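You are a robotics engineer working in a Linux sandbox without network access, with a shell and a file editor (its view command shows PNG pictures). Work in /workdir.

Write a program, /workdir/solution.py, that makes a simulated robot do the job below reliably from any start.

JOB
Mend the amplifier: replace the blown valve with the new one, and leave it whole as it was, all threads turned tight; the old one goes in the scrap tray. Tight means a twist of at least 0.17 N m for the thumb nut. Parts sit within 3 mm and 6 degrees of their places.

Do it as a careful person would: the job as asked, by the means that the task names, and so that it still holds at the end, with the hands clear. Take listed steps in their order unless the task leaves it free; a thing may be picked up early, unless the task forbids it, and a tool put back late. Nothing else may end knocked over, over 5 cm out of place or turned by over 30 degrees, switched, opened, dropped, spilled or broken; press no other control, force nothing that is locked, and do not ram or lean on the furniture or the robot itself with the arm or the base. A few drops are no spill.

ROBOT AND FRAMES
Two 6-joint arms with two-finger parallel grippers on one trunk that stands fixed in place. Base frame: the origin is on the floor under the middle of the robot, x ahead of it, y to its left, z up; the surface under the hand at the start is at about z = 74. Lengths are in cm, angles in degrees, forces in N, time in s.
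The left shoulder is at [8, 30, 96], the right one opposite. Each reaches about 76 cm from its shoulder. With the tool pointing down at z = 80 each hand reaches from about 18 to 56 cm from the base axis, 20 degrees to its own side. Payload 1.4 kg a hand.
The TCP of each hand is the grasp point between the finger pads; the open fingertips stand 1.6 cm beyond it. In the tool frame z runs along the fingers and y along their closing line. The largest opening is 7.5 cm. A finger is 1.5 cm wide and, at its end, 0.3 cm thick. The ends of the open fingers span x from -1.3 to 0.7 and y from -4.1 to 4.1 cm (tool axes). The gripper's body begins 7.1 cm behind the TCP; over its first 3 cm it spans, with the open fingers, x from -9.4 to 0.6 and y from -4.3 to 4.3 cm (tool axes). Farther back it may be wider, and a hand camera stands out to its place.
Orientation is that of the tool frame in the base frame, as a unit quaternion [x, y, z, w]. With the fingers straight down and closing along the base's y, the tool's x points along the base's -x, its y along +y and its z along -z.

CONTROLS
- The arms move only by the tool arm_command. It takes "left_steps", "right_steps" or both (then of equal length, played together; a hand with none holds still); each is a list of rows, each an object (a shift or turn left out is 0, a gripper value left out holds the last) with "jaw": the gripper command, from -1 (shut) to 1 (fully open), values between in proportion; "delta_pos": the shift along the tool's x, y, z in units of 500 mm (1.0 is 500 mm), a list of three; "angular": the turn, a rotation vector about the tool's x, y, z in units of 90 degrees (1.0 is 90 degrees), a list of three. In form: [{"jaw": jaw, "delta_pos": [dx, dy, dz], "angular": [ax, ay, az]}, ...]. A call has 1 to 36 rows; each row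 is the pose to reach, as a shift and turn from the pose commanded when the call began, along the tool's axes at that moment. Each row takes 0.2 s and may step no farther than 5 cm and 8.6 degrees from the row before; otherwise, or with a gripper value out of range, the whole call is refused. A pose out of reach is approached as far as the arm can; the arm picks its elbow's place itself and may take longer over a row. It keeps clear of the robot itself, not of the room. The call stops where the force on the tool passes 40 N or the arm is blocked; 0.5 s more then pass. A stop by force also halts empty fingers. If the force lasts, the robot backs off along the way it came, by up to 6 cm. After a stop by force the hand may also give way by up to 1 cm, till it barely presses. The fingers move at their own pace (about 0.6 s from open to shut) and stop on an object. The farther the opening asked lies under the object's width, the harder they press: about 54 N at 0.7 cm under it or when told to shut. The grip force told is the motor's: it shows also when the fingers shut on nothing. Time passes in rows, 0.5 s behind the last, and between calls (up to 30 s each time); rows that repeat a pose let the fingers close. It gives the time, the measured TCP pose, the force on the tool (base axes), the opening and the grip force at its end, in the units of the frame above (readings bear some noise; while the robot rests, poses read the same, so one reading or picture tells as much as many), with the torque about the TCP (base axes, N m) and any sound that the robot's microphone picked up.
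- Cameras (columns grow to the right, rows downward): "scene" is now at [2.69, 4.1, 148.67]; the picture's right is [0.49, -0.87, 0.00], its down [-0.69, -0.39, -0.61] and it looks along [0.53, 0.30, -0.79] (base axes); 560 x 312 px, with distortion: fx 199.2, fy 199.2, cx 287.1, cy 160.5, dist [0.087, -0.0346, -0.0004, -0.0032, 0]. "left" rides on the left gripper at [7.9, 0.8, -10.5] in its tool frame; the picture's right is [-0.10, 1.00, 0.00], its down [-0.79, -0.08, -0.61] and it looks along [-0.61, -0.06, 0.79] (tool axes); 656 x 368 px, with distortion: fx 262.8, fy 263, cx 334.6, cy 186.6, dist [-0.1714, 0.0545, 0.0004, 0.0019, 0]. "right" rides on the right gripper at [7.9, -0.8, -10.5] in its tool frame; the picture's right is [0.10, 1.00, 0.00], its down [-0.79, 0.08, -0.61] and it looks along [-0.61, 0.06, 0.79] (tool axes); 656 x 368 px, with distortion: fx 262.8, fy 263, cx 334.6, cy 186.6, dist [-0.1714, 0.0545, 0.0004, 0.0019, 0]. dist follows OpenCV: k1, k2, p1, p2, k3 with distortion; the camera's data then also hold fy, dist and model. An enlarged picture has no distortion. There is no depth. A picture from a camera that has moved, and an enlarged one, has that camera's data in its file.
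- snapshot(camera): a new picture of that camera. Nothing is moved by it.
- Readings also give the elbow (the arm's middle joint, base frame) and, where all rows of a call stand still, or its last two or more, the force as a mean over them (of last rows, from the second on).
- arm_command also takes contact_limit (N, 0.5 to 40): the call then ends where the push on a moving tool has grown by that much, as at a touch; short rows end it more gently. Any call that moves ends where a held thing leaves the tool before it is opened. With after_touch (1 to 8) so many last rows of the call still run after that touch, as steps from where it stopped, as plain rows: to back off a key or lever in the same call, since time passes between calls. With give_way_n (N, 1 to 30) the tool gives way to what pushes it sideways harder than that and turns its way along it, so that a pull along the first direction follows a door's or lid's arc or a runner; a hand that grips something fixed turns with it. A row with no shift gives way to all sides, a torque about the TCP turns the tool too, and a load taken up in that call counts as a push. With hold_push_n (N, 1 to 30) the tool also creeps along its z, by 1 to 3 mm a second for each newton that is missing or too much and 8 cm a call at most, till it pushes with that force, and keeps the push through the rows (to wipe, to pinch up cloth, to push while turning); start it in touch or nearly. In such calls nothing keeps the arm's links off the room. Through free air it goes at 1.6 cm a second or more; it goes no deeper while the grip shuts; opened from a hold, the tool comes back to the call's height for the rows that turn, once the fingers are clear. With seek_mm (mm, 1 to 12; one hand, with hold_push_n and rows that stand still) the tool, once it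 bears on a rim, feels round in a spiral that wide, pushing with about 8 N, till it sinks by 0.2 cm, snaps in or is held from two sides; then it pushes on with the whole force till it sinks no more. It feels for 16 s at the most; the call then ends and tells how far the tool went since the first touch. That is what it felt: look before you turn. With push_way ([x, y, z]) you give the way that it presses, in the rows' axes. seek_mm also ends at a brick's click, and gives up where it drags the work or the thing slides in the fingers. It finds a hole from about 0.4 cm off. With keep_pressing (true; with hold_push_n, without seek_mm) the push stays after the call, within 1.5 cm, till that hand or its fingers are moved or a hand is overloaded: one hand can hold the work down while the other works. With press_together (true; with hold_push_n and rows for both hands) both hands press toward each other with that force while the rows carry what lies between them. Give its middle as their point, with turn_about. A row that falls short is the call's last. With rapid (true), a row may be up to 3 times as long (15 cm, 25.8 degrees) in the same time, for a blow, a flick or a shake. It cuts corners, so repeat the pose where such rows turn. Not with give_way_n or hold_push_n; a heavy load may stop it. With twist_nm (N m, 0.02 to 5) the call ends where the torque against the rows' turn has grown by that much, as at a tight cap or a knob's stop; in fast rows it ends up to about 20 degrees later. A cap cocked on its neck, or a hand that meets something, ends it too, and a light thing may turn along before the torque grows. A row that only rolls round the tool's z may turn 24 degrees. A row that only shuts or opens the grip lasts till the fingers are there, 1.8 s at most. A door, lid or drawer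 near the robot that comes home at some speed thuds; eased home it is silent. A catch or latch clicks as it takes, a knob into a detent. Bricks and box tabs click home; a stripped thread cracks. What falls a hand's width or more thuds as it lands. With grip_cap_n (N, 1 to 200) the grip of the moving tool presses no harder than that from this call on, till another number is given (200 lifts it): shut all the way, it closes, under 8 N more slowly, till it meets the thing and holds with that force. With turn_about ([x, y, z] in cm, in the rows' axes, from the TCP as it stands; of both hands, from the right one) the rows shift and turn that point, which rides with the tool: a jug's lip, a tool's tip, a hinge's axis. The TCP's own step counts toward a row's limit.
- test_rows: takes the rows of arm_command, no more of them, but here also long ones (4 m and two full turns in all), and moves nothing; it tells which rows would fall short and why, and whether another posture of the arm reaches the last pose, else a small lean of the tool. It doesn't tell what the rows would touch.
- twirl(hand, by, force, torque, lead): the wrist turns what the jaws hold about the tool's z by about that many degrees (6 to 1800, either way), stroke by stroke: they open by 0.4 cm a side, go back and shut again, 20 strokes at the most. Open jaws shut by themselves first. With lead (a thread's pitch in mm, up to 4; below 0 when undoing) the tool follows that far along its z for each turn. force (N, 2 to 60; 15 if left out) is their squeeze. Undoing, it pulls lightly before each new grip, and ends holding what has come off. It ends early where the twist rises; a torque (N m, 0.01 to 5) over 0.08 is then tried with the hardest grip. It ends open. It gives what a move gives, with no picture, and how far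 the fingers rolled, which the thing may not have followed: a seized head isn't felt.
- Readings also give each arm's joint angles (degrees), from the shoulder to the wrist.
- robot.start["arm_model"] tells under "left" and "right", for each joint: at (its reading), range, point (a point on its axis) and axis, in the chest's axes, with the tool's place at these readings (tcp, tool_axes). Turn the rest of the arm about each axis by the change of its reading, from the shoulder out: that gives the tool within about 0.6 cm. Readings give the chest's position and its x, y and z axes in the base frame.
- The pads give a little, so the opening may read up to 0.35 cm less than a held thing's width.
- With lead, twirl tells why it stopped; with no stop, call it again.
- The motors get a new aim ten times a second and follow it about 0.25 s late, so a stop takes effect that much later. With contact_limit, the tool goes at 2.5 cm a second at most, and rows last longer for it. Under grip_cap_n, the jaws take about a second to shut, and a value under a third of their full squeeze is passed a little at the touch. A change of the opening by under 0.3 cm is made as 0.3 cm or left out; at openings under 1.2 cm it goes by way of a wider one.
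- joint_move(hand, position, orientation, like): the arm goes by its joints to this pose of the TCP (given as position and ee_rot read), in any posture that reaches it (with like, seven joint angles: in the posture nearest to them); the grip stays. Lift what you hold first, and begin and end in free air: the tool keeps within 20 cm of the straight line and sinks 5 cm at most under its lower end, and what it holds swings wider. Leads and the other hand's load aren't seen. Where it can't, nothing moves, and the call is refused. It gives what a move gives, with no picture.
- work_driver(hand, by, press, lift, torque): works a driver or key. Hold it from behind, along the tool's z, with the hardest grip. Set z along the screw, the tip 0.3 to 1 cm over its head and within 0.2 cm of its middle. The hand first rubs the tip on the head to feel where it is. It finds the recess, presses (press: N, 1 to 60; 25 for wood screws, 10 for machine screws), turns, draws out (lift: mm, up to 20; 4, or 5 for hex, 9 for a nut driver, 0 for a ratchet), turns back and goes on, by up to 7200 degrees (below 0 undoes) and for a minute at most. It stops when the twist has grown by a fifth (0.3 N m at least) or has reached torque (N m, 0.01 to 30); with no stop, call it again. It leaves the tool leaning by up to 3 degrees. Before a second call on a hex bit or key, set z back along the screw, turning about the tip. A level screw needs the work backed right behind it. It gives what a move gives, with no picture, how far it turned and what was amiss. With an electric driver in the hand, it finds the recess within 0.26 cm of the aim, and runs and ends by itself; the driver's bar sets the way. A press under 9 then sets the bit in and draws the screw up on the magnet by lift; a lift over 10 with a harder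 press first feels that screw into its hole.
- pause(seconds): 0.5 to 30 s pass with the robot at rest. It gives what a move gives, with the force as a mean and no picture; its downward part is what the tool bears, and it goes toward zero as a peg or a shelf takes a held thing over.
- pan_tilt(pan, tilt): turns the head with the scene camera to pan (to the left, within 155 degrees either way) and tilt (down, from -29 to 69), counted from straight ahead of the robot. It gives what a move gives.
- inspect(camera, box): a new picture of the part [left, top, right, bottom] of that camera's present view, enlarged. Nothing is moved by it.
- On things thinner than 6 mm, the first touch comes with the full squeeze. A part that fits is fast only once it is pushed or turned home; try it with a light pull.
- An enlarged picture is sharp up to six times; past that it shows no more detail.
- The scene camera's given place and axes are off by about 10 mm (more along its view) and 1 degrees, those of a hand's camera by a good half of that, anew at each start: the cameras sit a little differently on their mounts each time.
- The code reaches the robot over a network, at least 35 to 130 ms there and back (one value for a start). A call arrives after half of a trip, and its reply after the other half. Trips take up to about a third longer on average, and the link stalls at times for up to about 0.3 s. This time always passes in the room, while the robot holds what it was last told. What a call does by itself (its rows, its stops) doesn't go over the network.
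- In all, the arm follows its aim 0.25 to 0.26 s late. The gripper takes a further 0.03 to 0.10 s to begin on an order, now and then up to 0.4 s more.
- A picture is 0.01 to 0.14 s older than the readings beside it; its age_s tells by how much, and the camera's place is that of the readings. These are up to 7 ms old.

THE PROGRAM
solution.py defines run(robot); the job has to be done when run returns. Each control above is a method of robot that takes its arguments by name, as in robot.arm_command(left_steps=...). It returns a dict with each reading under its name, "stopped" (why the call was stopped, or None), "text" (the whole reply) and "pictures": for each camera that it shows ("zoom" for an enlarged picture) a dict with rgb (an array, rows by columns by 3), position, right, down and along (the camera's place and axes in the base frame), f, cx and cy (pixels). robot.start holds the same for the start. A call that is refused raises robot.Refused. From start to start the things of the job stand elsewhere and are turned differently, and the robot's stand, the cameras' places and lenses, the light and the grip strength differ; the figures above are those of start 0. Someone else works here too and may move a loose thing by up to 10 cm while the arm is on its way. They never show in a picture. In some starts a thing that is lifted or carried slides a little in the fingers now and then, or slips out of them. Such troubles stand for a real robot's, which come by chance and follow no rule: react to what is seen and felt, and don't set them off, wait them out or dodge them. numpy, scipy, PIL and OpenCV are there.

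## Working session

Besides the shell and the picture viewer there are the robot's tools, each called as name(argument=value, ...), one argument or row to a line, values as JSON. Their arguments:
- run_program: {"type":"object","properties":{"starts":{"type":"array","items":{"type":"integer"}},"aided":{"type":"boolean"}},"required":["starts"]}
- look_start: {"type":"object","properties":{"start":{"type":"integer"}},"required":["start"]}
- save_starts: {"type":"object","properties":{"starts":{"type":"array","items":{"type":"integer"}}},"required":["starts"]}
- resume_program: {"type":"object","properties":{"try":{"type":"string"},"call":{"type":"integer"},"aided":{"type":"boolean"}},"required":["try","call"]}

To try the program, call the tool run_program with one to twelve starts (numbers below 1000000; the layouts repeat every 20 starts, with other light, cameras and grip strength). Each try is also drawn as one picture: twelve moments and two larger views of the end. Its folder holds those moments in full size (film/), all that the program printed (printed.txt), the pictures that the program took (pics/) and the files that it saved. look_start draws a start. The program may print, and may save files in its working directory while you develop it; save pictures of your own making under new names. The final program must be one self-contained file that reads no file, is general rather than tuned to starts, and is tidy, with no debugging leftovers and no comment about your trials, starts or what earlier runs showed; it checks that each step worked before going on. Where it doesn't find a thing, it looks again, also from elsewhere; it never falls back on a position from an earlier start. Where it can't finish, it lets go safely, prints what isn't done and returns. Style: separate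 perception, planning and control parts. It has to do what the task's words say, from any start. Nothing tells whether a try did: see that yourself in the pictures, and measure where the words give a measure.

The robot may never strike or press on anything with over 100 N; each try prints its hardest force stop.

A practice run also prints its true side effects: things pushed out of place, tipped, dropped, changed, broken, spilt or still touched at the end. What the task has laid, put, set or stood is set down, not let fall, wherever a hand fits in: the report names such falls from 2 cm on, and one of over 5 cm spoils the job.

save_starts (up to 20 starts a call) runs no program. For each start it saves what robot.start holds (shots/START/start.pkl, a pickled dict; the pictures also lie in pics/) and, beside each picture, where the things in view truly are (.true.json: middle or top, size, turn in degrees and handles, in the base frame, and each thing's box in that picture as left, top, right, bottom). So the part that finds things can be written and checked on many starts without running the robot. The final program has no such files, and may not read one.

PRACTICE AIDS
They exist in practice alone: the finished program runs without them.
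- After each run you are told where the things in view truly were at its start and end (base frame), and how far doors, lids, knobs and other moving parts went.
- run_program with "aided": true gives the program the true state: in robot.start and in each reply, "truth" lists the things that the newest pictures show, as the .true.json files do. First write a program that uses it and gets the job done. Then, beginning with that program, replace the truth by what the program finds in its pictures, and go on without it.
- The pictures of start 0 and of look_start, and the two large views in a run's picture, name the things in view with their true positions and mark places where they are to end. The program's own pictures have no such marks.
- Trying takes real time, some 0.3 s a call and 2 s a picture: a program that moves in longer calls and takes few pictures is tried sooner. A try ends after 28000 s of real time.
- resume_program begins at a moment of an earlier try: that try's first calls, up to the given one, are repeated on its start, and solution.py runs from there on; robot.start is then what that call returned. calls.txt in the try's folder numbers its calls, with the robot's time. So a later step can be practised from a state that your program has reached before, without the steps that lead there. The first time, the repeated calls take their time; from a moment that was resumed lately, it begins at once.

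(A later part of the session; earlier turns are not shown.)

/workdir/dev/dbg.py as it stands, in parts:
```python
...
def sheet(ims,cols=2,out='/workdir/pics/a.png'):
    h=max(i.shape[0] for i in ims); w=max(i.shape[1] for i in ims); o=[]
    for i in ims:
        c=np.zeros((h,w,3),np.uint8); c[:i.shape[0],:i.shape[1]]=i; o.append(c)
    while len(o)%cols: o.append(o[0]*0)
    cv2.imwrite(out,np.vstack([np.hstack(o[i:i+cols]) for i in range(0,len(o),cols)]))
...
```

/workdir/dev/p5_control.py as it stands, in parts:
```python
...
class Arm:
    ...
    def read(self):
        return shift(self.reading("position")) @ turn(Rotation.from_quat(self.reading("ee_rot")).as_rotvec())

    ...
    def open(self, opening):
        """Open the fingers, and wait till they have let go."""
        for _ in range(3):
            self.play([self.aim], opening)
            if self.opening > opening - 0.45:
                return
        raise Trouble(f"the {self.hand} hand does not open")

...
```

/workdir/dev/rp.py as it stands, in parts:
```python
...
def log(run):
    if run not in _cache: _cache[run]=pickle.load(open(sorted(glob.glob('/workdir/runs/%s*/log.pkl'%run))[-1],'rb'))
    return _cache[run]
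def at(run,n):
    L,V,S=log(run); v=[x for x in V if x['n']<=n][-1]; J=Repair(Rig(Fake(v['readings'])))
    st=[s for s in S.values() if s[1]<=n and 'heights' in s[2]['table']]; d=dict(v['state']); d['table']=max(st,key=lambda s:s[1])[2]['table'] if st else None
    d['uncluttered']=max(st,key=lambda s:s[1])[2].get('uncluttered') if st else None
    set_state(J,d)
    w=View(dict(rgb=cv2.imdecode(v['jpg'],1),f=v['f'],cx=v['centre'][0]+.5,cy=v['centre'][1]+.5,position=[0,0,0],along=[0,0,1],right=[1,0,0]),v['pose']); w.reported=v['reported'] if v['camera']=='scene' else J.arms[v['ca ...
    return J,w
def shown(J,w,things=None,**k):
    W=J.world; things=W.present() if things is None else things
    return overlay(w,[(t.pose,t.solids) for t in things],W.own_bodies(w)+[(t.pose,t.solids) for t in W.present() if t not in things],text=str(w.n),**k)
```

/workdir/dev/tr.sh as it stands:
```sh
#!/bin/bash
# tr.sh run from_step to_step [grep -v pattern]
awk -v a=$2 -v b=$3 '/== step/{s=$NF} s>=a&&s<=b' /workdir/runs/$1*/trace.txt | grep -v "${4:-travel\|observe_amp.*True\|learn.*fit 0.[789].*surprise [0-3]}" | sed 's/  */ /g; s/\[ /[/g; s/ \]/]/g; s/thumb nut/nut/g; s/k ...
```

run_program(
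  starts=[143,145,170,171,172,173,174,175,176,177,178,179],
  aided=true,
)

```text
start 143: the program ran to its end; ended at 1045 s after 721 calls; force stops 0; side effects: none; picture: runs/042_start143/film.png
truly, at the start (base frame, cm): valve amplifier middle [41.4, 11.6, 82.6], turned -74.0 degrees; guard cage middle [37.7, 10.6, 85.7], turned -74.0 degrees; new valve middle [64.3, -11.8, 75.5], turned 54.0 degrees; valve shield middle [37.7, 10.6, 83.8], turned -74.0 degrees; thumb nut middle [35.9, 17.1, 90.6], turned -74.0 degrees; thumb nut middle [39.6, 4.0, 90.6], turned -74.0 degrees; scrap tray top [37.7, -15.8, 74.4], turned 90.0 degrees; transistor middle [39.7, -40.0, 74.7], turned -90.0 degrees; white jack socket middle [45.7, -39.8, 74.7], turned -90.0 degrees; scrap tray middle [37.7, -15.8, 75.5], turned -90.0 degrees; black jack socket middle [51.7, -40.2, 74.7], turned -90.0 degrees; yellow potentiometer middle [39.7, -46.2, 75.7], turned -90.0 degrees; blue potentiometer middle [45.7, -46.2, 75.7], turned -90.0 degrees; transistor middle [33.7, -46.2, 74.7], turned -90.0 degrees; valve stand middle [51.7, -15.2, 74.9], turned -90.0 degrees; red potentiometer middle [51.7, -46.2, 75.7], turned -90.0 degrees
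truly, at the end (base frame, cm): valve amplifier middle [41.4, 11.6, 82.6], turned -74.0 degrees; guard cage middle [37.8, 10.5, 85.7], turned -74.0 degrees; new valve middle [37.7, 10.6, 83.5], turned -107.0 degrees; valve shield middle [37.7, 10.6, 83.8], turned -75.0 degrees; thumb nut middle [35.9, 17.1, 90.6], turned -164.0 degrees; thumb nut middle [39.6, 4.0, 90.6], turned -147.0 degrees; blown valve middle [37.6, -15.4, 76.0], turned -177.0 degrees; scrap tray top [37.7, -15.8, 74.4], turned 90.0 degrees; pedal battery middle [32.7, -53.2, 74.8], turned -90.0 degrees; transistor middle [33.7, -46.2, 74.7], turned -90.0 degrees; yellow potentiometer middle [39.7, -46.2, 75.7], turned -90.0 degrees; circuit board middle [44.2, -53.2, 75.6], turned -90.0 degrees; parts rest middle [44.2, -53.2, 74.6], turned -90.0 degrees; transistor middle [39.7, -40.0, 74.7], turned -90.0 degrees; pedal base middle [44.2, -64.0, 75.0], turned -90.0 degrees; blue potentiometer middle [45.7, -46.2, 75.7], turned -90.0 degrees
undone: [] time 1045.0

start 145: the program ran to its end; ended at 1123 s after 740 calls; force stops 0; side effects: none; picture: runs/042_start145/film.png
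truly, at the start (base frame, cm): valve amplifier middle [47.5, 12.4, 82.6], turned -94.0 degrees; guard cage middle [43.7, 12.7, 85.7], turned -94.0 degrees; new valve middle [70.9, 3.0, 75.5], turned 70.0 degrees; valve shield middle [43.7, 12.7, 83.8], turned -94.0 degrees; thumb nut middle [44.2, 19.5, 90.6], turned -94.0 degrees; thumb nut middle [43.2, 5.9, 90.6], turned -94.0 degrees; scrap tray top [64.1, -13.5, 74.4], turned 124.0 degrees; scrap tray middle [64.1, -13.5, 75.5], turned -56.0 degrees; leaflet middle [74.5, 28.3, 87.3], turned -57.0 degrees; valve stand middle [72.1, -6.0, 74.9], turned -45.0 degrees; transistor middle [81.1, -32.0, 74.7], turned -45.0 degrees; transistor middle [81.2, -40.7, 74.7], turned -45.0 degrees
truly, at the end (base frame, cm): valve amplifier middle [47.5, 12.4, 82.6], turned -94.0 degrees; guard cage middle [43.8, 12.8, 85.7], turned -94.0 degrees; valve shield middle [43.7, 12.7, 83.8], turned -95.0 degrees; thumb nut middle [44.2, 19.5, 90.6], turned -63.0 degrees; thumb nut middle [43.2, 5.9, 90.6], turned 131.0 degrees; blown valve middle [64.3, -13.3, 76.0], turned 58.0 degrees; scrap tray top [64.1, -13.5, 74.4], turned 124.0 degrees
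undone: [] time 1123.0

start 170: the program ran to its end; ended at 1052 s after 704 calls; force stops 0; side effects: none; picture: runs/042_start170/film.png
truly, at the start (base frame, cm): valve amplifier middle [47.3, -28.7, 82.6], turned -149.0 degrees; guard cage middle [45.3, -25.4, 85.7], turned -149.0 degrees; new valve middle [56.4, -40.9, 75.5], turned -44.0 degrees; valve shield middle [45.3, -25.4, 83.8], turned -149.0 degrees; thumb nut middle [51.1, -21.9, 90.6], turned -149.0 degrees; thumb nut middle [39.5, -29.0, 90.6], turned -149.0 degrees; scrap tray top [26.1, -48.4, 74.4], turned 45.0 degrees; scrap tray middle [26.1, -48.4, 75.5], turned -135.0 degrees; valve stand middle [36.4, -57.9, 74.9], turned -135.0 degrees
truly, at the end (base frame, cm): valve amplifier middle [47.2, -28.7, 82.6], turned -149.0 degrees; guard cage middle [45.3, -25.3, 85.7], turned -149.0 degrees; valve shield middle [45.3, -25.4, 83.8], turned -148.0 degrees; thumb nut middle [51.1, -21.9, 90.6], turned 162.0 degrees; thumb nut middle [39.5, -29.0, 90.6], turned -59.0 degrees; blown valve middle [26.4, -48.3, 76.0], turned 115.0 degrees; scrap tray top [26.1, -48.4, 74.4], turned 45.0 degrees; scrap tray middle [26.1, -48.4, 75.5], turned -135.0 degrees; valve stand middle [36.4, -57.9, 74.9], turned -135.0 degrees; transistor middle [10.4, -67.0, 74.7], turned -135.0 degrees; white jack socket middle [14.7, -71.1, 74.7], turned -135.0 degrees; black jack socket middle [18.8, -75.6, 74.7], turned -135.0 degrees; yellow potentiometer middle [6.0, -71.3, 75.7], turned -135.0 degrees; blue potentiometer middle [10.3, -75.6, 75.7], turned -135.0 degrees; red potentiometer middle [14.5, -79.8, 75.7], turned -135.0 degrees; circuit board middle [4.2, -79.5, 75.6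], turned -135.0 degrees
undone: [] time 1051.8

start 171: the program ran to its end; ended at 1136 s after 749 calls; force stops 0; side effects: none; picture: runs/042_start171/film.png
truly, at the start (base frame, cm): valve amplifier middle [44.9, 8.7, 82.6], turned -73.0 degrees; guard cage middle [41.3, 7.6, 85.7], turned -73.0 degrees; new valve middle [63.6, 16.9, 75.5], turned 119.0 degrees; valve shield middle [41.3, 7.6, 83.8], turned -73.0 degrees; thumb nut middle [39.3, 14.1, 90.6], turned -73.0 degrees; thumb nut middle [43.3, 1.1, 90.6], turned -73.0 degrees; scrap tray top [62.6, -9.3, 74.4], turned 135.0 degrees; scrap tray middle [62.6, -9.3, 75.5], turned -45.0 degrees; leaflet middle [77.7, 32.1, 87.3], turned -50.0 degrees; transistor middle [81.1, -25.0, 74.7], turned -45.0 degrees; transistor middle [81.2, -33.6, 74.7], turned -45.0 degrees
truly, at the end (base frame, cm): valve amplifier middle [44.9, 8.7, 82.6], turned -73.0 degrees; guard cage middle [41.2, 7.6, 85.7], turned -73.0 degrees; new valve middle [41.3, 7.6, 83.5], turned -154.0 degrees; valve shield middle [41.3, 7.6, 83.8], turned -73.0 degrees; thumb nut middle [39.3, 14.1, 90.6], turned 168.0 degrees; thumb nut middle [43.3, 1.1, 90.6], turned -79.0 degrees; blown valve middle [63.2, -10.9, 75.9], turned 87.0 degrees; scrap tray top [62.6, -9.3, 74.4], turned 135.0 degrees
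undone: [] time 1135.8

start 172: the program ran to its end; ended at 1183 s after 827 calls; force stops 1, the hardest at 44 N; side effects: none; picture: runs/042_start172/film.png
truly, at the start (base frame, cm): valve amplifier middle [47.6, 15.2, 82.6], turned -69.0 degrees; guard cage middle [44.0, 13.9, 85.7], turned -69.0 degrees; new valve middle [64.6, -3.5, 75.5], turned -141.0 degrees; valve shield middle [44.0, 13.9, 83.8], turned -69.0 degrees; thumb nut middle [41.6, 20.2, 90.6], turned -69.0 degrees; thumb nut middle [46.4, 7.5, 90.6], turned -69.0 degrees; scrap tray top [69.7, -16.3, 74.4], turned 135.0 degrees; scrap tray middle [69.7, -16.3, 75.5], turned -45.0 degrees; leaflet middle [76.6, 29.9, 87.3], turned -35.0 degrees
truly, at the end (base frame, cm): valve amplifier middle [47.6, 15.2, 82.6], turned -69.0 degrees; guard cage middle [44.1, 13.9, 85.7], turned -69.0 degrees; valve shield middle [44.0, 13.9, 83.8], turned -69.0 degrees; thumb nut middle [41.6, 20.2, 90.6], turned -150.0 degrees; thumb nut middle [46.4, 7.5, 90.6], turned -148.0 degrees; blown valve middle [70.1, -16.6, 76.0], turned -97.0 degrees; scrap tray top [69.7, -16.3, 74.4], turned 135.0 degrees
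While tightening a thumb nut: the left arm was stopped (stopped in row 4 (left hand): the force on the tool passed its limit at 44 N (the readings are from after the stop); the commanded pose is now the measured one).
undone: [] time 1183.2

start 173: the program ran to its end; ended at 1052 s after 705 calls; force stops 0; side effects: none; picture: runs/042_start173/film.png
truly, at the start (base frame, cm): valve amplifier middle [46.6, 26.5, 82.6], turned -71.0 degrees; guard cage middle [43.0, 25.2, 85.7], turned -71.0 degrees; new valve middle [44.4, 5.4, 75.5], turned -139.0 degrees; valve shield middle [43.0, 25.2, 83.8], turned -71.0 degrees; thumb nut middle [45.2, 18.8, 90.6], turned -71.0 degrees; scrap tray top [42.7, -5.8, 74.4], turned 90.0 degrees; transistor middle [44.7, -30.0, 74.7], turned -90.0 degrees; transistor middle [38.7, -36.2, 74.7], turned -90.0 degrees; yellow potentiometer middle [44.7, -36.2, 75.7], turned -90.0 degrees; white jack socket middle [50.7, -29.8, 74.7], turned -90.0 degrees; blue potentiometer middle [50.7, -36.2, 75.7], turned -90.0 degrees; pedal battery middle [37.7, -43.2, 74.8], turned -90.0 degrees; circuit board middle [49.2, -43.2, 75.6], turned -90.0 degrees; parts rest middle [49.2, -43.2, 74.6], turned -90.0 degrees; black jack socket middle [56.7, -30.2, 74.7], turned -90.0 degrees; red potentiometer middle [56.7, -36.2, 75.7], turned -90.0 degrees
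truly, at the end (base frame, cm): valve amplifier middle [46.6, 26.5, 82.6], turned -71.0 degrees; guard cage middle [43.0, 25.2, 85.7], turned -71.0 degrees; new valve middle [43.0, 25.2, 83.5], turned -152.0 degrees; valve shield middle [43.0, 25.2, 83.8], turned -71.0 degrees; thumb nut middle [40.8, 31.7, 90.6], turned 150.0 degrees; thumb nut middle [45.2, 18.8, 90.6], turned -102.0 degrees; blown valve middle [42.8, -6.6, 76.0], turned -164.0 degrees; scrap tray top [42.7, -5.8, 74.4], turned 90.0 degrees; pedal battery middle [37.7, -43.2, 74.8], turned -90.0 degrees; pedal base middle [49.2, -54.0, 75.0], turned -90.0 degrees; pedal cover middle [49.2, -64.8, 75.5], turned -90.0 degrees; circuit board middle [49.2, -43.2, 75.6], turned -90.0 degrees; yellow potentiometer middle [44.7, -36.2, 75.7], turned -90.0 degrees; parts rest middle [49.2, -43.2, 74.6], turned -90.0 degrees; blue potentiometer middle [50.7, -36.2, 75.7], turned -90.0 degrees
While fitting the keeper bar: the keeper bar is not where it was.
undone: [] time 1051.5

start 174: the program ran to its end; ended at 562 s after 392 calls; force stops 0; side effects: none; picture: runs/042_start174/film.png
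truly, at the start (base frame, cm): valve amplifier middle [49.1, 7.7, 82.6], turned -109.0 degrees; guard cage middle [45.5, 9.0, 85.7], turned -109.0 degrees; new valve middle [65.2, 1.6, 75.6], turned -99.0 degrees; valve shield middle [45.5, 9.0, 83.8], turned -109.0 degrees; thumb nut middle [47.8, 15.4, 90.6], turned -109.0 degrees; thumb nut middle [43.3, 2.6, 90.6], turned -109.0 degrees; scrap tray top [52.7, -15.8, 74.4], turned 90.0 degrees; transistor middle [48.7, -46.2, 74.7], turned -90.0 degrees; scrap tray middle [52.7, -15.8, 75.5], turned -90.0 degrees; yellow potentiometer middle [54.7, -46.2, 75.7], turned -90.0 degrees; pedal battery middle [47.7, -53.2, 74.8], turned -90.0 degrees; circuit board middle [59.2, -53.2, 75.6], turned -90.0 degrees; valve stand middle [66.7, -15.2, 74.9], turned -90.0 degrees; parts rest middle [59.2, -53.2, 74.6], turned -90.0 degrees; pedal base middle [59.2, -64.0, 75.0], turned -90.0 degrees
truly, at the end (base frame, cm): valve amplifier middle [49.1, 7.7, 82.6], turned -109.0 degrees; keeper bar middle [56.3, -29.1, 74.4], turned -180.0 degrees; guard cage middle [53.1, 31.8, 80.3], turned -15.0 degrees; new valve middle [65.2, 1.6, 75.6], turned -99.0 degrees; valve shield middle [55.4, 38.8, 78.4], turned -15.0 degrees; thumb nut middle [44.4, 26.3, 74.6], turned -50.0 degrees; thumb nut middle [41.4, 23.4, 74.6], turned -34.0 degrees; blown valve middle [53.5, -15.5, 75.9], turned -9.0 degrees; scrap tray top [52.7, -15.8, 74.4], turned 90.0 degrees; pedal battery middle [47.7, -53.2, 74.8], turned -90.0 degrees; transistor middle [48.7, -46.2, 74.7], turned -90.0 degrees; yellow potentiometer middle [54.7, -46.2, 75.7], turned -90.0 degrees; transistor middle [54.7, -40.0, 74.7], turned -90.0 degrees; circuit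 board middle [59.2, -53.2, 75.6], turned -90.0 degrees; parts rest middle [59.2, -53.2, 74.6], turned -90.0 degrees; pedal base middle [59.2, -64.0, 75.0], turned -90.0 degrees
While fitting the new valve: found no way to get at the new valve.
While fitting the new valve: found no way to get at the new valve.
While fitting the new valve: found no way to get at the new valve.
While fitting the new valve: found no way to get at the new valve.
While fitting the new valve: found no way to get at the new valve.
While fitting the new valve: found no way to get at the new valve.
undone: ['fitting the new valve', 'fitting the valve shield', 'fitting the keeper bar', 'fitting the guard cage', 'tightening a thumb nut', 'tightening a thumb nut', 'checking the amplifier'] time 562.4

start 175: the program ran to its end; ended at 1110 s after 756 calls; force stops 0; side effects: none; picture: runs/042_start175/film.png
truly, at the start (base frame, cm): valve amplifier middle [51.2, -24.5, 82.6], turned -138.0 degrees; guard cage middle [48.7, -21.7, 85.7], turned -138.0 degrees; new valve middle [32.3, -45.1, 75.5], turned 144.0 degrees; valve shield middle [48.7, -21.7, 83.8], turned -138.0 degrees; thumb nut middle [53.8, -17.1, 90.6], turned -138.0 degrees; thumb nut middle [43.6, -26.2, 90.6], turned -138.0 degrees; scrap tray top [22.6, -44.9, 74.4], turned 45.0 degrees; scrap tray middle [22.6, -44.9, 75.5], turned -135.0 degrees; valve stand middle [41.7, -44.1, 74.9], turned -120.0 degrees; white jack socket middle [11.2, -67.6, 74.7], turned -135.0 degrees
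truly, at the end (base frame, cm): valve amplifier middle [51.2, -24.5, 82.6], turned -138.0 degrees; guard cage middle [48.8, -21.7, 85.7], turned -138.0 degrees; valve shield middle [48.7, -21.7, 83.8], turned -139.0 degrees; thumb nut middle [53.8, -17.1, 90.6], turned -177.0 degrees; thumb nut middle [43.6, -26.2, 90.6], turned -107.0 degrees; blown valve middle [23.2, -45.3, 76.0], turned -53.0 degrees; scrap tray top [22.4, -44.8, 74.4], turned 46.0 degrees; scrap tray middle [22.4, -44.8, 75.5], turned -134.0 degrees; white jack socket middle [11.2, -67.6, 74.7], turned -135.0 degrees; black jack socket middle [15.2, -72.0, 74.7], turned -135.0 degrees; valve stand middle [41.7, -44.1, 74.9], turned -120.0 degrees; blue potentiometer middle [6.7, -72.1, 75.7], turned -135.0 degrees; red potentiometer middle [11.0, -76.3, 75.7], turned -135.0 degrees; circuit board middle [0.7, -75.9, 75.6], turned -135.0 degrees; parts rest middle [0.7, -75.9, 74.6], turned -135.0 degrees; foot switch middle [8.3, -83.5, 76.0], turned -135.0 degrees
undone: [] time 1109.1

start 176: the program ran to its end; ended at 1002 s after 659 calls; force stops 0; side effects: none; picture: runs/042_start176/film.png
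truly, at the start (base frame, cm): valve amplifier middle [46.9, 31.2, 82.6], turned -71.0 degrees; keeper bar middle [43.3, 30.0, 88.6], turned -71.0 degrees; guard cage middle [43.3, 30.0, 85.7], turned -71.0 degrees; new valve middle [56.3, 12.0, 75.5], turned 111.0 degrees; valve shield middle [43.3, 30.0, 83.8], turned -71.0 degrees; thumb nut middle [41.1, 36.4, 90.6], turned -71.0 degrees; thumb nut middle [45.4, 23.5, 90.6], turned -71.0 degrees; scrap tray top [41.9, 2.0, 74.4], turned -30.0 degrees; transistor middle [44.7, -30.0, 74.7], turned -90.0 degrees; transistor middle [38.7, -36.2, 74.7], turned -90.0 degrees; yellow potentiometer middle [44.7, -36.2, 75.7], turned -90.0 degrees; white jack socket middle [50.7, -29.8, 74.7], turned -90.0 degrees; blue potentiometer middle [50.7, -36.2, 75.7], turned -90.0 degrees; pedal battery middle [37.7, -43.2, 74.8], turned -90.0 degrees; circuit board middle [49.2, -43.2, 75.6], turned -90.0 degrees; parts rest middle [49.2, -43.2, 74.6], turned -90.0 degrees
truly, at the end (base frame, cm): valve amplifier middle [46.9, 31.2, 82.6], turned -71.0 degrees; keeper bar middle [43.3, 29.9, 88.6], turned -71.0 degrees; guard cage middle [43.2, 30.0, 85.7], turned -72.0 degrees; new valve middle [43.3, 30.0, 83.5], turned -163.0 degrees; valve shield middle [43.3, 30.0, 83.8], turned -71.0 degrees; thumb nut middle [41.1, 36.4, 90.6], turned 111.0 degrees; thumb nut middle [45.4, 23.5, 90.6], turned -117.0 degrees; blown valve middle [42.7, 2.2, 76.0], turned 113.0 degrees; scrap tray top [41.9, 2.0, 74.4], turned -30.0 degrees; pedal battery middle [37.7, -43.2, 74.8], turned -90.0 degrees; pedal base middle [49.2, -54.0, 75.0], turned -90.0 degrees; pedal cover middle [49.2, -64.8, 75.5], turned -90.0 degrees;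 circuit board middle [49.2, -43.2, 75.6], turned -90.0 degrees; yellow potentiometer middle [44.7, -36.2, 75.7], turned -90.0 degrees; parts rest middle [49.2, -43.2, 74.6], turned -90.0 degrees; blue potentiometer middle [50.7, -36.2, 75.7], turned -90.0 degrees
undone: [] time 1001.6

start 177: the program ran to its end; ended at 1020 s after 700 calls; force stops 0; side effects: none; picture: runs/042_start177/film.png
truly, at the start (base frame, cm): valve amplifier middle [48.8, 21.2, 82.6], turned -52.0 degrees; guard cage middle [45.8, 18.8, 85.7], turned -52.0 degrees; new valve middle [40.3, 7.8, 75.5], turned -102.0 degrees; valve shield middle [45.8, 18.8, 83.8], turned -52.0 degrees; thumb nut middle [41.6, 24.1, 90.6], turned -52.0 degrees; thumb nut middle [50.0, 13.5, 90.6], turned -52.0 degrees; scrap tray top [62.2, -6.4, 74.4], turned -34.0 degrees; scrap tray middle [62.2, -6.4, 75.5], turned 146.0 degrees; leaflet middle [73.4, 33.1, 87.3], turned -60.0 degrees; transistor middle [81.1, -25.0, 74.7], turned -45.0 degrees; transistor middle [81.2, -33.6, 74.7], turned -45.0 degrees
truly, at the end (base frame, cm): valve amplifier middle [48.8, 21.2, 82.6], turned -52.0 degrees; guard cage middle [45.8, 18.7, 85.7], turned -52.0 degrees; new valve middle [45.8, 18.8, 83.5], turned -46.0 degrees; valve shield middle [45.8, 18.8, 83.8], turned -52.0 degrees; thumb nut middle [41.6, 24.1, 90.6], turned 59.0 degrees; thumb nut middle [50.0, 13.5, 90.6], turned -132.0 degrees; blown valve middle [62.6, -6.8, 76.0], turned 56.0 degrees; scrap tray top [62.2, -6.4, 74.4], turned -34.0 degrees
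undone: [] time 1019.9

start 178: the program ran to its end; ended at 1082 s after 758 calls; force stops 0; side effects: none; picture: runs/042_start178/film.png
truly, at the start (base frame, cm): valve amplifier middle [48.3, 14.2, 82.6], turned -68.0 degrees; guard cage middle [44.8, 12.8, 85.7], turned -68.0 degrees; new valve middle [67.4, 2.4, 75.5], turned 148.0 degrees; valve shield middle [44.8, 12.8, 83.8], turned -68.0 degrees; thumb nut middle [42.3, 19.1, 90.6], turned -68.0 degrees; thumb nut middle [47.3, 6.5, 90.6], turned -68.0 degrees; scrap tray top [49.4, -12.3, 74.4], turned 157.0 degrees; transistor middle [49.7, -40.0, 74.7], turned -90.0 degrees; transistor middle [43.7, -46.2, 74.7], turned -90.0 degrees; yellow potentiometer middle [49.7, -46.2, 75.7], turned -90.0 degrees; scrap tray middle [49.4, -12.3, 75.5], turned -23.0 degrees; blue potentiometer middle [55.7, -46.2, 75.7], turned -90.0 degrees; pedal battery middle [42.7, -53.2, 74.8], turned -90.0 degrees; valve stand middle [61.7, -15.2, 74.9], turned -90.0 degrees; circuit board middle [54.2, -53.2, 75.6], turned -90.0 degrees; parts rest middle [54.2, -53.2, 74.6], turned -90.0 degrees
truly, at the end (base frame, cm): valve amplifier middle [48.3, 14.2, 82.6], turned -68.0 degrees; guard cage middle [44.8, 12.7, 85.7], turned -68.0 degrees; valve shield middle [44.7, 12.8, 83.8], turned -68.0 degrees; thumb nut middle [42.2, 19.1, 90.6], turned -114.0 degrees; thumb nut middle [47.2, 6.5, 90.6], turned -116.0 degrees; blown valve middle [49.6, -12.4, 76.0], turned 68.0 degrees; scrap tray top [49.4, -12.3, 74.4], turned 157.0 degrees; pedal battery middle [42.7, -53.2, 74.8], turned -90.0 degrees; transistor middle [43.7, -46.2, 74.7], turned -90.0 degrees; yellow potentiometer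 middle [49.7, -46.2, 75.7], turned -90.0 degrees; transistor middle [49.7, -40.0, 74.7], turned -90.0 degrees; circuit board middle [54.2, -53.2, 75.6], turned -90.0 degrees; parts rest middle [54.2, -53.2, 74.6], turned -90.0 degrees; pedal base middle [54.2, -64.0, 75.0], turned -90.0 degrees; blue potentiometer middle [55.7, -46.2, 75.7], turned -90.0 degrees
undone: [] time 1081.3

start 179: the program ran to its end; ended at 1083 s after 738 calls; force stops 0; side effects: none; picture: runs/042_start179/film.png
truly, at the start (base frame, cm): valve amplifier middle [46.9, 10.2, 82.6], turned -85.0 degrees; guard cage middle [43.1, 9.9, 85.7], turned -85.0 degrees; new valve middle [72.8, -22.0, 75.6], turned -169.0 degrees; valve shield middle [43.1, 9.9, 83.8], turned -85.0 degrees; thumb nut middle [42.5, 16.7, 90.6], turned -85.0 degrees; thumb nut middle [43.7, 3.1, 90.6], turned -85.0 degrees; scrap tray top [61.2, -14.5, 74.4], turned -27.0 degrees; scrap tray middle [61.2, -14.5, 75.5], turned 153.0 degrees; leaflet middle [74.7, 27.0, 87.3], turned -56.0 degrees; valve stand middle [79.1, -13.1, 74.9], turned -45.0 degrees
truly, at the end (base frame, cm): valve amplifier middle [46.9, 10.2, 82.6], turned -85.0 degrees; guard cage middle [43.0, 9.8, 85.7], turned -85.0 degrees; new valve middle [43.1, 9.9, 83.5], turned 33.0 degrees; valve shield middle [43.1, 9.9, 83.8], turned -84.0 degrees; thumb nut middle [42.5, 16.7, 90.6], turned -121.0 degrees; thumb nut middle [43.7, 3.1, 90.6], turned -36.0 degrees; blown valve middle [61.7, -14.6, 76.0], turned 47.0 degrees; scrap tray top [61.2, -14.5, 74.4], turned -27.0 degrees
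undone: [] time 1082.5
```

```bash
cd /workdir/dev; W=150 ./tr.sh 042_start174 7 8 | head -40; grep -n "TROUBLE" -B14 -A14 /workdir/runs/042_start172/trace.txt | cut -c1-170; cat > t.py <<'E'
exec(open('/workdir/dev/rp.py').read())
L,V,S=log('042_start174')
ns=[v['n'] for v in V if v['camera']=='scene' and v['n']>S[7][1]]
J,w=at('042_start174',ns[-1]); a=shown(J,w)
sheet([a],1)
E
OMP_NUM_THREADS=1 python3 t.py
```

```text
 336 517.4 == step 7
 336 517.4 fit_part(new)
 336 517.4 bring(new, ., None)
 336 517.4 transfer(new, .) -> None 
 336 517.4 rescue(new)
 336 517.4 rescue(new) -> None 
 336 517.4 !! TROUBLE found no way to get at the new
 336 517.4 recover(new)
 336 517.4 back_off()
 339 521.5 survey((amplifier), ())
 346 524.3 fit_part(new)
 346 524.3 bring(new, ., None)
 346 524.3 transfer(new, .) -> None 
 346 524.3 rescue(new)
 346 524.3 rescue(new) -> None 
 346 524.3 !! TROUBLE found no way to get at the new
 346 524.3 recover(new)
 346 524.3 back_off()
 349 529.0 survey((amplifier), ())
 356 531.8 fit_part(new)
 356 531.8 bring(new, ., None)
 356 531.8 transfer(new, .) -> None 
 356 531.8 rescue(new)
 356 531.8 rescue(new) -> None 
 356 531.8 !! TROUBLE found no way to get at the new
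 356 531.8 recover(new)
 356 531.8 back_off()
 359 536.7 survey((amplifier), ())
 366 539.5 fit_part(new)
 366 539.5 bring(new, ., None)
 366 539.5 transfer(new, .) -> None 
 366 539.5 rescue(new)
 366 539.5 rescue(new) -> None 
 366 539.5 !! TROUBLE found no way to get at the new
 366 539.5 recover(new)
 366 539.5 back_off()
 369 544.3 survey((amplifier), ())
 376 547.1 fit_part(new)
 376 547.1 bring(new, ., None)
 376 547.1 transfer(new, .) -> None 
439- 548  769.5       learn left fit 0.83/453 surprise 3.4
440- 548  769.5     observe_amplifier(view548) -> True  
441- 550  771.0     fit_seated(view550, guard cage) -> fit 0.81/393  
442- 550  771.0 == step 11
443- 550  771.0 fit_nut(thumb nut)
444- 550  771.0   bring(thumb nut, ., l0)
445- 550  771.0     transfer(thumb nut, .) -> l0 cost 5.0  
446- 550  771.0     grasp(thumb nut, l0, @[33.3  9.9 74. ])
447- 551  774.4       travel(left, @[33.1  9.7 80.3], 3.75) -> None  
448- 553  775.4         fit_resting(view553, thumb nut, @[33.3  9.9 74. ], 0.60, 4) -> fit 0.93/187  
449- 553  775.4       sight(thumb nut, left) ->  thumb nut at [33.31 10.16 74.49] err [ 0.31  0.06 -0.11] tilt 0.3/0 
450- 556  777.6         fit_resting(view556, thumb nut, @[33.3 10.2 73.8], 0.60, 4) -> fit 0.92/188  
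451- 556  777.6       seems_moved(left, thumb nut) -> False thumb nut at [33.31 10.16 74.49] err [ 0.31  0.06 -0.11] tilt 0.3/0 
452- 557  779.1       !! stopped: stopped in row 4 (left hand): the force on the tool passed its limit at 44 N (the readings are from after the stop); the commanded pose 
453: 557  779.1       !! TROUBLE the left arm was stopped (stopped in row 4 (left hand): the force on the tool passed its limit at 44 N (the readings are from after the s
454- 557  779.1 recover(thumb nut)
455- 557  779.1   back_off()
456- 560  786.3     travel(left, @[ 23.2  54.6 102. ]) -> None  
457- 561  787.0   survey((amplifier), ())
458- 565  788.1       learn scene fit 0.95/564 surprise 1.6
459- 565  788.1     observe_amplifier(view565) -> True  
460- 568  789.7 fit_nut(thumb nut)
461- 568  789.7   bring(thumb nut, ., l0)
462- 568  789.7     transfer(thumb nut, .) -> l0 cost 5.0  
463- 568  789.7     grasp(thumb nut, l0, @[33.3 10.2 74. ])
464- 569  795.7       travel(left, @[33.1 10.1 80.3], 3.75) -> None  
465- 571  796.8         fit_resting(view571, thumb nut, @[33.3 10.2 74. ], 0.60, 4) -> fit 0.92/188  
466- 571  796.8       sight(thumb nut, left) ->  thumb nut at [33.42 10.16 74.51] err [ 0.42  0.06 -0.09] tilt 0.4/0 
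467- 574  798.9         fit_resting(view574, thumb nut, @[33.4 10.2 73.9], 0.60, 4) -> fit 0.92/193  
```

View /workdir/pics/a.png

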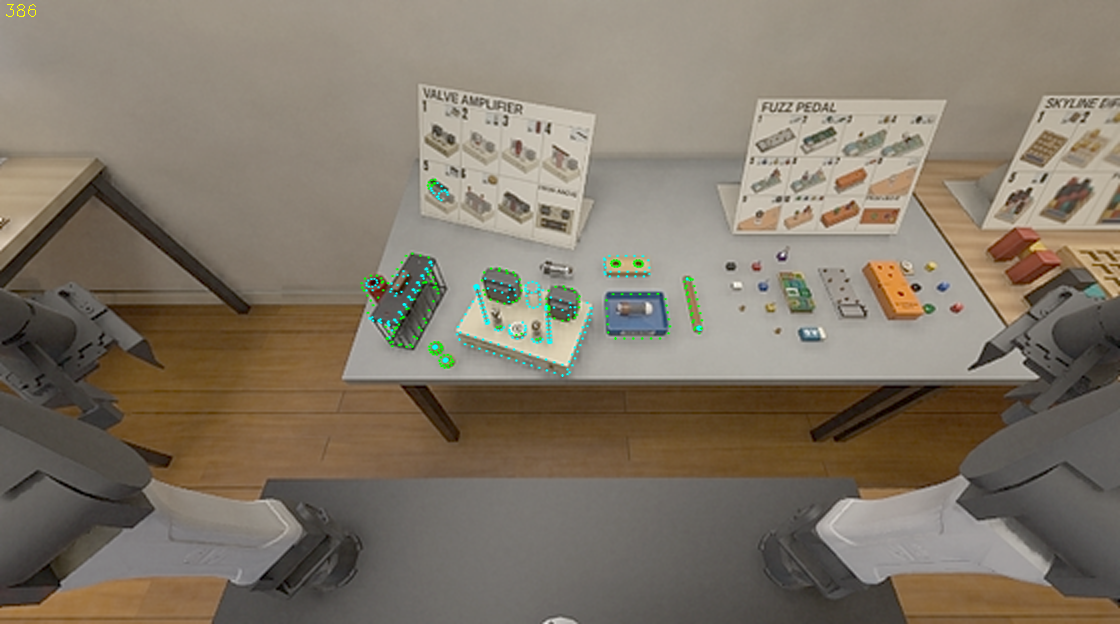

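```bash
cd /workdir/dev; W=170 ./tr.sh 042_start174 0 1 | tail -42; sed -n 1,88p p2b_search.py
```

```text
 47 65.8 find_on_seat(scene, valve stand) -> 
 48 65.8 fit_resting(view48, valve stand, @[65.8 -14.4 74.], 0.80, 8) -> fit 0.96/126 
 48 65.8 find_near(scene, valve stand, @[65.8 -14.4 74.]) -> valve stand at [65.61 -14.58 74.96] 
 48 65.8 find_in(view44, valve stand) -> valve stand at [65.61 -14.58 74.96] 
 51 71.7 transfer(new, ., (nut,nut,cage,bar)) -> None 
 51 71.7 strokes(nut) -> (l0,350,550) 
 51 71.7 strokes(nut) -> (l0,350,515) 
 51 71.7 allot_spots() -> None cpu 3.3
 51 71.7 == step 1
 51 71.7 take_off(nut)
 51 71.7 unscrew(nut)
 51 71.7 strokes(nut, None) -> (l0,350,550) 
 51 71.7 grasp(nut, l0, @[46.6 15.9 90.])
 61 88.2 close 30 width 2.40 grip 26.0
 61 88.2 -> True nut at [46.57 15.9 90.67] err [-1.23 0.5 0.07] tilt 0.0/0 
 65 91.1 fit_gripped(view65, nut, 0.25, 2.50) -> fit 0.94/232 
 65 91.1 bias [-0.01 0. 0.01 -0.07 -0.08 0.01] nut at [46.56 15.89 90.67] err [-1.24 0.49 0.07] tilt 0.0/0
 66 93.5 stroke (550,200) off [0.09 0.01 0.04] w 2.38 tz -0.08 [(90.7, -9.0, 0)] h 0.03
 72 102.7 stroke (550,200) off [0.36 0.05 0.09] w 2.30 tz -0.06 [(90.7, -170.0, 0)] h 0.08
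 76 110.2 stroke (550,30) off [0.1 0.05 0.1] w 2.39 tz -0.11 [(90.8, 29.0, 0)] h 0.14
 80 118.0 stroke (550,30) off [0.08 0.02 0.13] w 2.32 tz -0.08 [(90.8, -133.0, 0)] h 0.19
 83 125.2 stroke (550,30) off [0.01 0.1 0.02] w 2.39 tz -0.07 [(90.9, 66.0, 0)] h 0.25
 87 133.2 stroke (550,30) off [-0.06 -0.07 -0.11] w 2.32 tz -0.12 [(90.9, -97.0, 0)] h 0.31
 92 141.8 stroke (550,30) off [0.22 0.16 -0.06] w 2.39 tz -0.10 [(91.0, 102.0, 0)] h 0.36
 96 149.6 stroke (550,30) off [-0.16 -0.08 -0.28] w 2.31 tz -0.07 [(91.1, -61.0, 0)] h 0.42
 99 156.4 stroke (550,30) off [-0.14 0.02 -0.02] w 2.39 tz -0.07 [(91.1, 139.0, 0)] h 0.47
 102 163.3 stroke (550,30) off [0.01 0.03 0.02] w 2.33 tz 0.01 [(91.2, -24.0, 0)] h 0.53
 106 171.1 stroke (550,30) off [0.1 -0.09 -0.11] w 2.38 tz -0.10 [(91.2, 176.0, 0)] h 0.58
 108 174.0 comes_off() -> False 
 114 183.6 stroke (550,30) off [0.35 0.03 0.27] w 2.35 tz -0.09 [(91.3, 16.0, 1)] h 0.60
 117 187.7 comes_off() -> True 
 117 187.7 transfer(nut, .) -> l0 cost 0.4 
 117 187.7 bring(nut, .)
 117 187.7 transfer(nut, .) -> l0 cost 0.4 
 120 192.6 fit_gripped(view120, nut, 0.25, 2.50) -> fit 0.96/222 
 120 192.6 sight_load(left, nut) -> nut at [42.9 26.98 79.39] err [-1.3 0.68 -0.11] tilt 0.6/1 
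 120 192.6 set_down(left, nut, @[43. 27. 74.4])
 126 200.7 release(left, nut) -> nut at [43.02 26.9 74.53] err [-1.38 0.6 -0.07] tilt 0.2/0 
 126 200.7 -> nut at [43.02 26.9 74.53] err [-1.38 0.6 -0.07] tilt 0.0/0 
 128 201.8 fit_resting(view128, nut, @[43. 26.9 73.9], 0.60, 4) -> fit 0.96/237 
 128 201.8 sight(nut, left) -> nut at [43.06 26.82 74.59] err [-1.34 0.52 -0.01] tilt 0.2/0 
 128 201.8 stand_up(nut)


# =============================================================================
# Perception: finding things on the table by their colours
# =============================================================================

def table_grid(centre, half, cell, height=TABLE):
    steps = np.arange(-round(half / cell), round(half / cell) + 1) * cell
    return np.stack(np.broadcast_arrays(centre[0] + steps[:, None], centre[1] + steps, height), -1)


def shade_and_tint(rgb, table_colour):
    """Brightness and hue of colours, measured against the table's."""
    ratio = np.asarray(rgb, float) / table_colour
    mean = ratio.mean(-1, keepdims=True)
    return np.log(mean[..., 0] + 0.1), (ratio - mean) / (mean + 0.15)


def likeness(shade, tint, name):
    own_shade, own_tint = shade_and_tint(COLOURS[name], COLOURS["table"])
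    strength = np.linalg.norm(own_tint)
    spread_shade, spread_tint = 0.2 + 0.25 * strength + 0.06 * abs(own_shade), 0.09 + 0.22 * strength
    square = ((shade - own_shade) / spread_shade) ** 2 + ((tint - own_tint) ** 2).sum(-1) / spread_tint ** 2
    return np.exp(-0.5 * square)


def commonest_grey(rgb):
    rgb = rgb[(np.abs(warmth(rgb)) < 0.3) & (rgb.mean(1) > 45)]
    if len(rgb) < 20:
        return np.array(COLOURS["table"], float)
    some = rgb[::len(rgb) // 600 + 1]
    shade, tint = shade_and_tint(some, np.median(rgb, axis=0))
    traits = np.column_stack([shade / 0.12, tint / 0.025])
    near = cdist(traits, traits) < 1
    return some[near[near.sum(1).argmax()]].mean(0)


def search(view, table, solids, attitudes, centre, radius, others=(), count=3):
    """The likeliest (score, pose) pairs for a body that rests on a table within `radius` of `centre`."""
    corners = apply(attitudes, corners_of(solids))
    extent, height = np.linalg.norm(corners[..., :2], axis=-1).max(), corners[..., 2].max() / 2
    cell = extent / 13
    half = extent + 1.2 * height + 3 * cell
    places = table_grid(centre, radius, cell)
    pattern = view.project(table_grid(centre, half, cell, TABLE + height))[0]
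    ground = table_grid(centre, cell * (len(places) // 2 + len(pattern) // 2), cell, TABLE + height)
    pixels, depth = view.project(ground)
    hidden = view.cast(pixels.reshape(-1, 2), others)[0].reshape(depth.shape) < depth + 2 * height
    known = view.contains(pixels) & (depth > 2) & ~hidden
    blur = round(max(0.5, 0.35 * cell * view.f / max(np.median(depth), 2)), 1)
    shade, tint = shade_and_tint(view.colours(pixels, blur), table.colour_in(view))
    bare = likeness(shade, tint, "table")
    evidence = {solid.colour: known * (likeness(shade, tint, solid.colour) - 0.5 * bare)
                for solid in solids if solid.weight}
    evidence["table"] = known * (bare - 0.5)
    scores = []
    for attitude in attitudes:
        names = view.cast(pattern.reshape(-1, 2), [(shift(*centre[:2], TABLE) @ attitude, solids)])[1]
        names = names.reshape(pattern.shape[:2])
        masks = {name: names == name for name in evidence}
        masks["table"] = ndimage.binary_dilation(names != "table", iterations=3) & masks["table"]
        weights = {name: np.sqrt(mask.sum()) for name, mask in masks.items()}
        scores.append(sum(cv2.matchTemplate(evidence[name].astype(np.float32), mask.astype(np.float32), cv2.TM_CCORR)
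                          / max(weights[name], 1) for name, mask in masks.items()) / sum(weights.values()))
    scores, found = np.where(table.lookup(table.beyond, places, False), -1, scores), []
    for _ in range(count):
        best, row, column = np.unravel_index(scores.argmax(), scores.shape)
        found.append((scores[best, row, column], shift(places[row, column]) @ attitudes[best]))
        alike = np.einsum("nij,ij->n", attitudes[:, :3, :3], attitudes[best, :3, :3]) > 2
        scores[alike[:, None, None] & (np.linalg.norm(places - places[row, column], axis=-1) < extent / 2)] = -1
    return found


def scan(view, table, solids, attitudes, others, count):
    """Like `search`, over all of the work area that the view shows."""
    pitch = 0.4 * max(view.pose[2, 3] - TABLE, 28)
    centres = table_grid((47, 0), 70, pitch).reshape(-1, 3) + [pitch / 2, pitch / 2, 0]
    pixels, depth = view.project(centres)
    centres = centres[view.contains(pixels, -30) & (depth > 2) & (np.abs(centres[:, :2] - (50, 0)) < (45, 68)).all(1)]
    rough = [hit for centre in centres
             for hit in search(view, table, solids, attitudes, centre, 0.55 * pitch, others, 2)]
    found = []
    for _, guess in sorted(rough, key=lambda hit: -hit[0])[:2 * count]:
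        score, pose = search(view, table, solids, attitudes, guess[:3, 3], 4, others, 1)[0]
        if all((np.array(gap(pose, other)) > (2.5, 40)).any() for _, other in found):
            found.append((score, pose))
    return sorted(found, key=lambda hit: -hit[0])[:count]
```

```bash
cd /workdir/dev; head -75 /workdir/runs/042_start174/trace.txt | cut -c1-190 | tail -45
```

```text
  34   53.2     observe_amplifier(view34) -> True  
  35   55.9     travel(right, @[32.4  8.1 94.4], 7.50) -> None  
  37   57.1       learn right fit 0.93/648 surprise 1.5
  37   57.1     observe_amplifier(view37) -> True  
  38   58.9     travel(right, @[26.2  2.2 95.9], 7.50) -> None  
  40   60.0       learn right fit 0.90/681 surprise 1.3
  40   60.0     observe_amplifier(view40) -> True  
  41   64.7   travel(right, @[ 23.2 -54.6 102. ]) -> None  
  41   64.7   survey((amplifier,scrap tray,new valve), (valve stand))
  45   65.8       learn scene fit 0.94/670 surprise 0.4
  45   65.8     observe_amplifier(view45) -> True  
  45   65.8       find_on_seat(scene, scrap tray) ->   
  46   65.8         fit_resting(view46, scrap tray, @[ 51.5 -15.4  74. ], 0.80, 8) -> fit 0.83/108  
  46   65.8       find_near(scene, scrap tray, @[ 51.5 -15.4  74. ]) ->  scrap tray at [ 51.49 -15.17  75.7 ] 
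  46   65.8     find_in(view44, scrap tray) ->  scrap tray at [ 51.49 -15.17  75.7 ] 
  46   65.8       find_on_seat(scene, new valve) ->   
  47   65.8         fit_resting(view47, new valve, @[94.9 37.3 75.6], 0.80, 8) -> fit 0.76/38  
  47   65.8       find_near(scene, new valve, @[94.9 37.2 75.6]) ->  new valve at [92.02 34.98 75.51] err [26.82 33.38 -0.09] tilt 92.0/92 
  47   65.8     find_in(view44, new valve) ->  new valve at [92.02 34.98 75.51] err [26.82 33.38 -0.09] tilt 92.0/92 cpu 2.0
  47   65.8       find_on_seat(scene, valve stand) ->   
  48   65.8         fit_resting(view48, valve stand, @[ 65.8 -14.4  74. ], 0.80, 8) -> fit 0.96/126  
  48   65.8       find_near(scene, valve stand, @[ 65.8 -14.4  74. ]) ->  valve stand at [ 65.61 -14.58  74.96] 
  48   65.8     find_in(view44, valve stand) ->  valve stand at [ 65.61 -14.58  74.96] 
  51   71.7     transfer(new valve, ., (thumb nut,thumb nut,guard cage,keeper bar)) -> None  
  51   71.7     strokes(thumb nut) -> (l0,350,550)  
  51   71.7     strokes(thumb nut) -> (l0,350,515)  
  51   71.7   allot_spots() -> None  cpu 3.3
  51   71.7 == step 1
  51   71.7 take_off(thumb nut)
  51   71.7   unscrew(thumb nut)
  51   71.7     strokes(thumb nut, None) -> (l0,350,550)  
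  51   71.7     grasp(thumb nut, l0, @[46.6 15.9 90. ])
  52   79.0       travel(left, @[46.3 16.  96.3], 3.75) -> None  
  54   80.2         learn left fit 0.91/885 surprise 1.4
  54   80.2       observe_amplifier(view54) -> True  
  61   88.2       close 30 width 2.40 grip 26.0
  61   88.2       -> True thumb nut at [46.57 15.9  90.67] err [-1.23  0.5   0.07] tilt 0.0/0 
  63   89.3       learn left fit 0.90/850 surprise 0.7
  63   89.3     observe_amplifier(view63) -> True  
  65   91.1     fit_gripped(view65, thumb nut, 0.25, 2.50) -> fit 0.94/232  
  65   91.1     bias [-0.01  0.    0.01 -0.07 -0.08  0.01] thumb nut at [46.56 15.89 90.67] err [-1.24  0.49  0.07] tilt 0.0/0
  66   93.5     stroke (550,200) off [0.09 0.01 0.04] w 2.38 tz -0.08 [(90.7, -9.0, 0)] h 0.03
  71   99.1       learn left fit 0.80/423 surprise 2.0
  71   99.1     observe_amplifier(view71) -> True  
  72  102.7     stroke (550,200) off [0.36 0.05 0.09] w 2.30 tz -0.06 [(90.7, -170.0, 0)] h 0.08
```

```bash
cd /workdir/runs; for d in 03[3-9]* 04*; do [ -f $d/trace.txt ] && awk -v d=$d '/== step 1$/{exit} /fit_resting.*new valve/{s=s" "$NF} /find_near.*new valve/{s=s";"} END{if(s!="")print d, s}' $d/trace.txt; done | awk '{$1=substr($1,10); printf "%s | ", $0} END{print ""}' | fold -w 200
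```

```text
41 0.94/61 0.40/27; | 50 0.88/54 0.60/31; | 52 0.93/61 0.47/30; | 53 0.88/76 0.62/56; | 55 0.87/60 0.52/41; | 56 0.98/67 0.71/49; | 57 0.91/87 0.69/65; | 59 0.92/66 0.60/44; | 60 0.90/65 0.58/42; | 62
 0.91/65 0.67/49; | 64 0.89/79 0.44/38; | 66 0.95/67 0.60/44; | 70 0.90/55 0.57/38; | 72 0.86/71 0.47/38; | 73 0.91/77 0.39/23; | 78 0.91/62 0.65/46; | 83 0.97/68 0.97/68; | 85 0.86/60 0.86/60; | 87 0
.89/66 0.91/67; | 91 0.97/63 0.50/34; | 92 0.92/78 0.52/44; | 95 0.87/71 0.56/50; | 97 0.93/72 0.63/50; | 99 0.95/58 0.61/38; | 100 0.88/66 0.43/31; | 102 0.93/61 0.71/49; | 104 0.89/79 0.64/55; | 106
 0.98/70 0.57/43; | 108 0.95/71 0.56/42; | 110 0.91/47 0.49/30; | 113 0.87/72 0.70/54; | 116 0.94/83 0.56/49; | 41 0.78/128 0.84/140 0.86/134 0.87/146 0.84/125 0.88/138 0.79/146 0.73/144 0.25/40 0.23/
45; 0.10/9 0.10/9; 0.78/151 0.90/148 0.92/159 0.85/158 | 120 ;; 0.44/24; 0.44/24;;; 0.41/22;;;;; 0.25/13 0.31/16; 0.89/146 0.88/145; | 121 0.95/64 0.55/36; | 122 0.89/62 0.72/52; | 123 0.98/73 0.98/73
; | 124 0.92/66 0.67/47; | 125 0.91/62 0.89/61; | 126 0.97/68 0.56/40; | 127 0.90/69 0.92/71; | 128 0.97/67 0.98/67; | 129 0.87/62 0.51/34; | 130 0.89/48 0.52/33; | 131 0.99/64 0.60/41; | 132 0.89/59 
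0.50/33; | 133 0.88/89 0.64/65; | 134 ; 0.91/62 0.67/45; | 135 0.85/59 0.50/39; | 136 0.96/65 0.59/39; | 137 0.92/82 0.63/55; | 138 0.90/73 0.67/56; | 139 0.93/64 0.60/40; | 141 0.95/56 0.51/31; | 149
 0.92/67 0.48/34; | 140 0.91/62 0.58/39; | 142 0.92/59 0.73/48; | 143 0.98/81 0.98/81; | 144 0.92/64 0.41/28; | 145 0.86/64 0.85/64; | 146 0.96/73 0.59/45; | 147 0.87/57 0.28/19; | 148 0.94/62 0.94/64
; | 156 0.92/65 0.65/47; | 161 0.95/61 0.58/38; | 164 0.88/78 0.44/38; | 169 0.93/67 0.49/35; | 143 0.96/82 0.96/82; | 145 0.94/70 0.83/63; | 170 0.89/57 0.51/31; | 171 0.98/62 0.59/39; | 172 0.88/58 
0.46/31; | 173 0.86/66 0.58/45; | 174 0.76/38; | 175 0.86/69 0.40/30; | 176 0.95/77 0.51/42; | 177 0.94/74 0.68/52; | 178 0.90/65 0.67/50; | 179 0.90/53 0.90/53; | 
```

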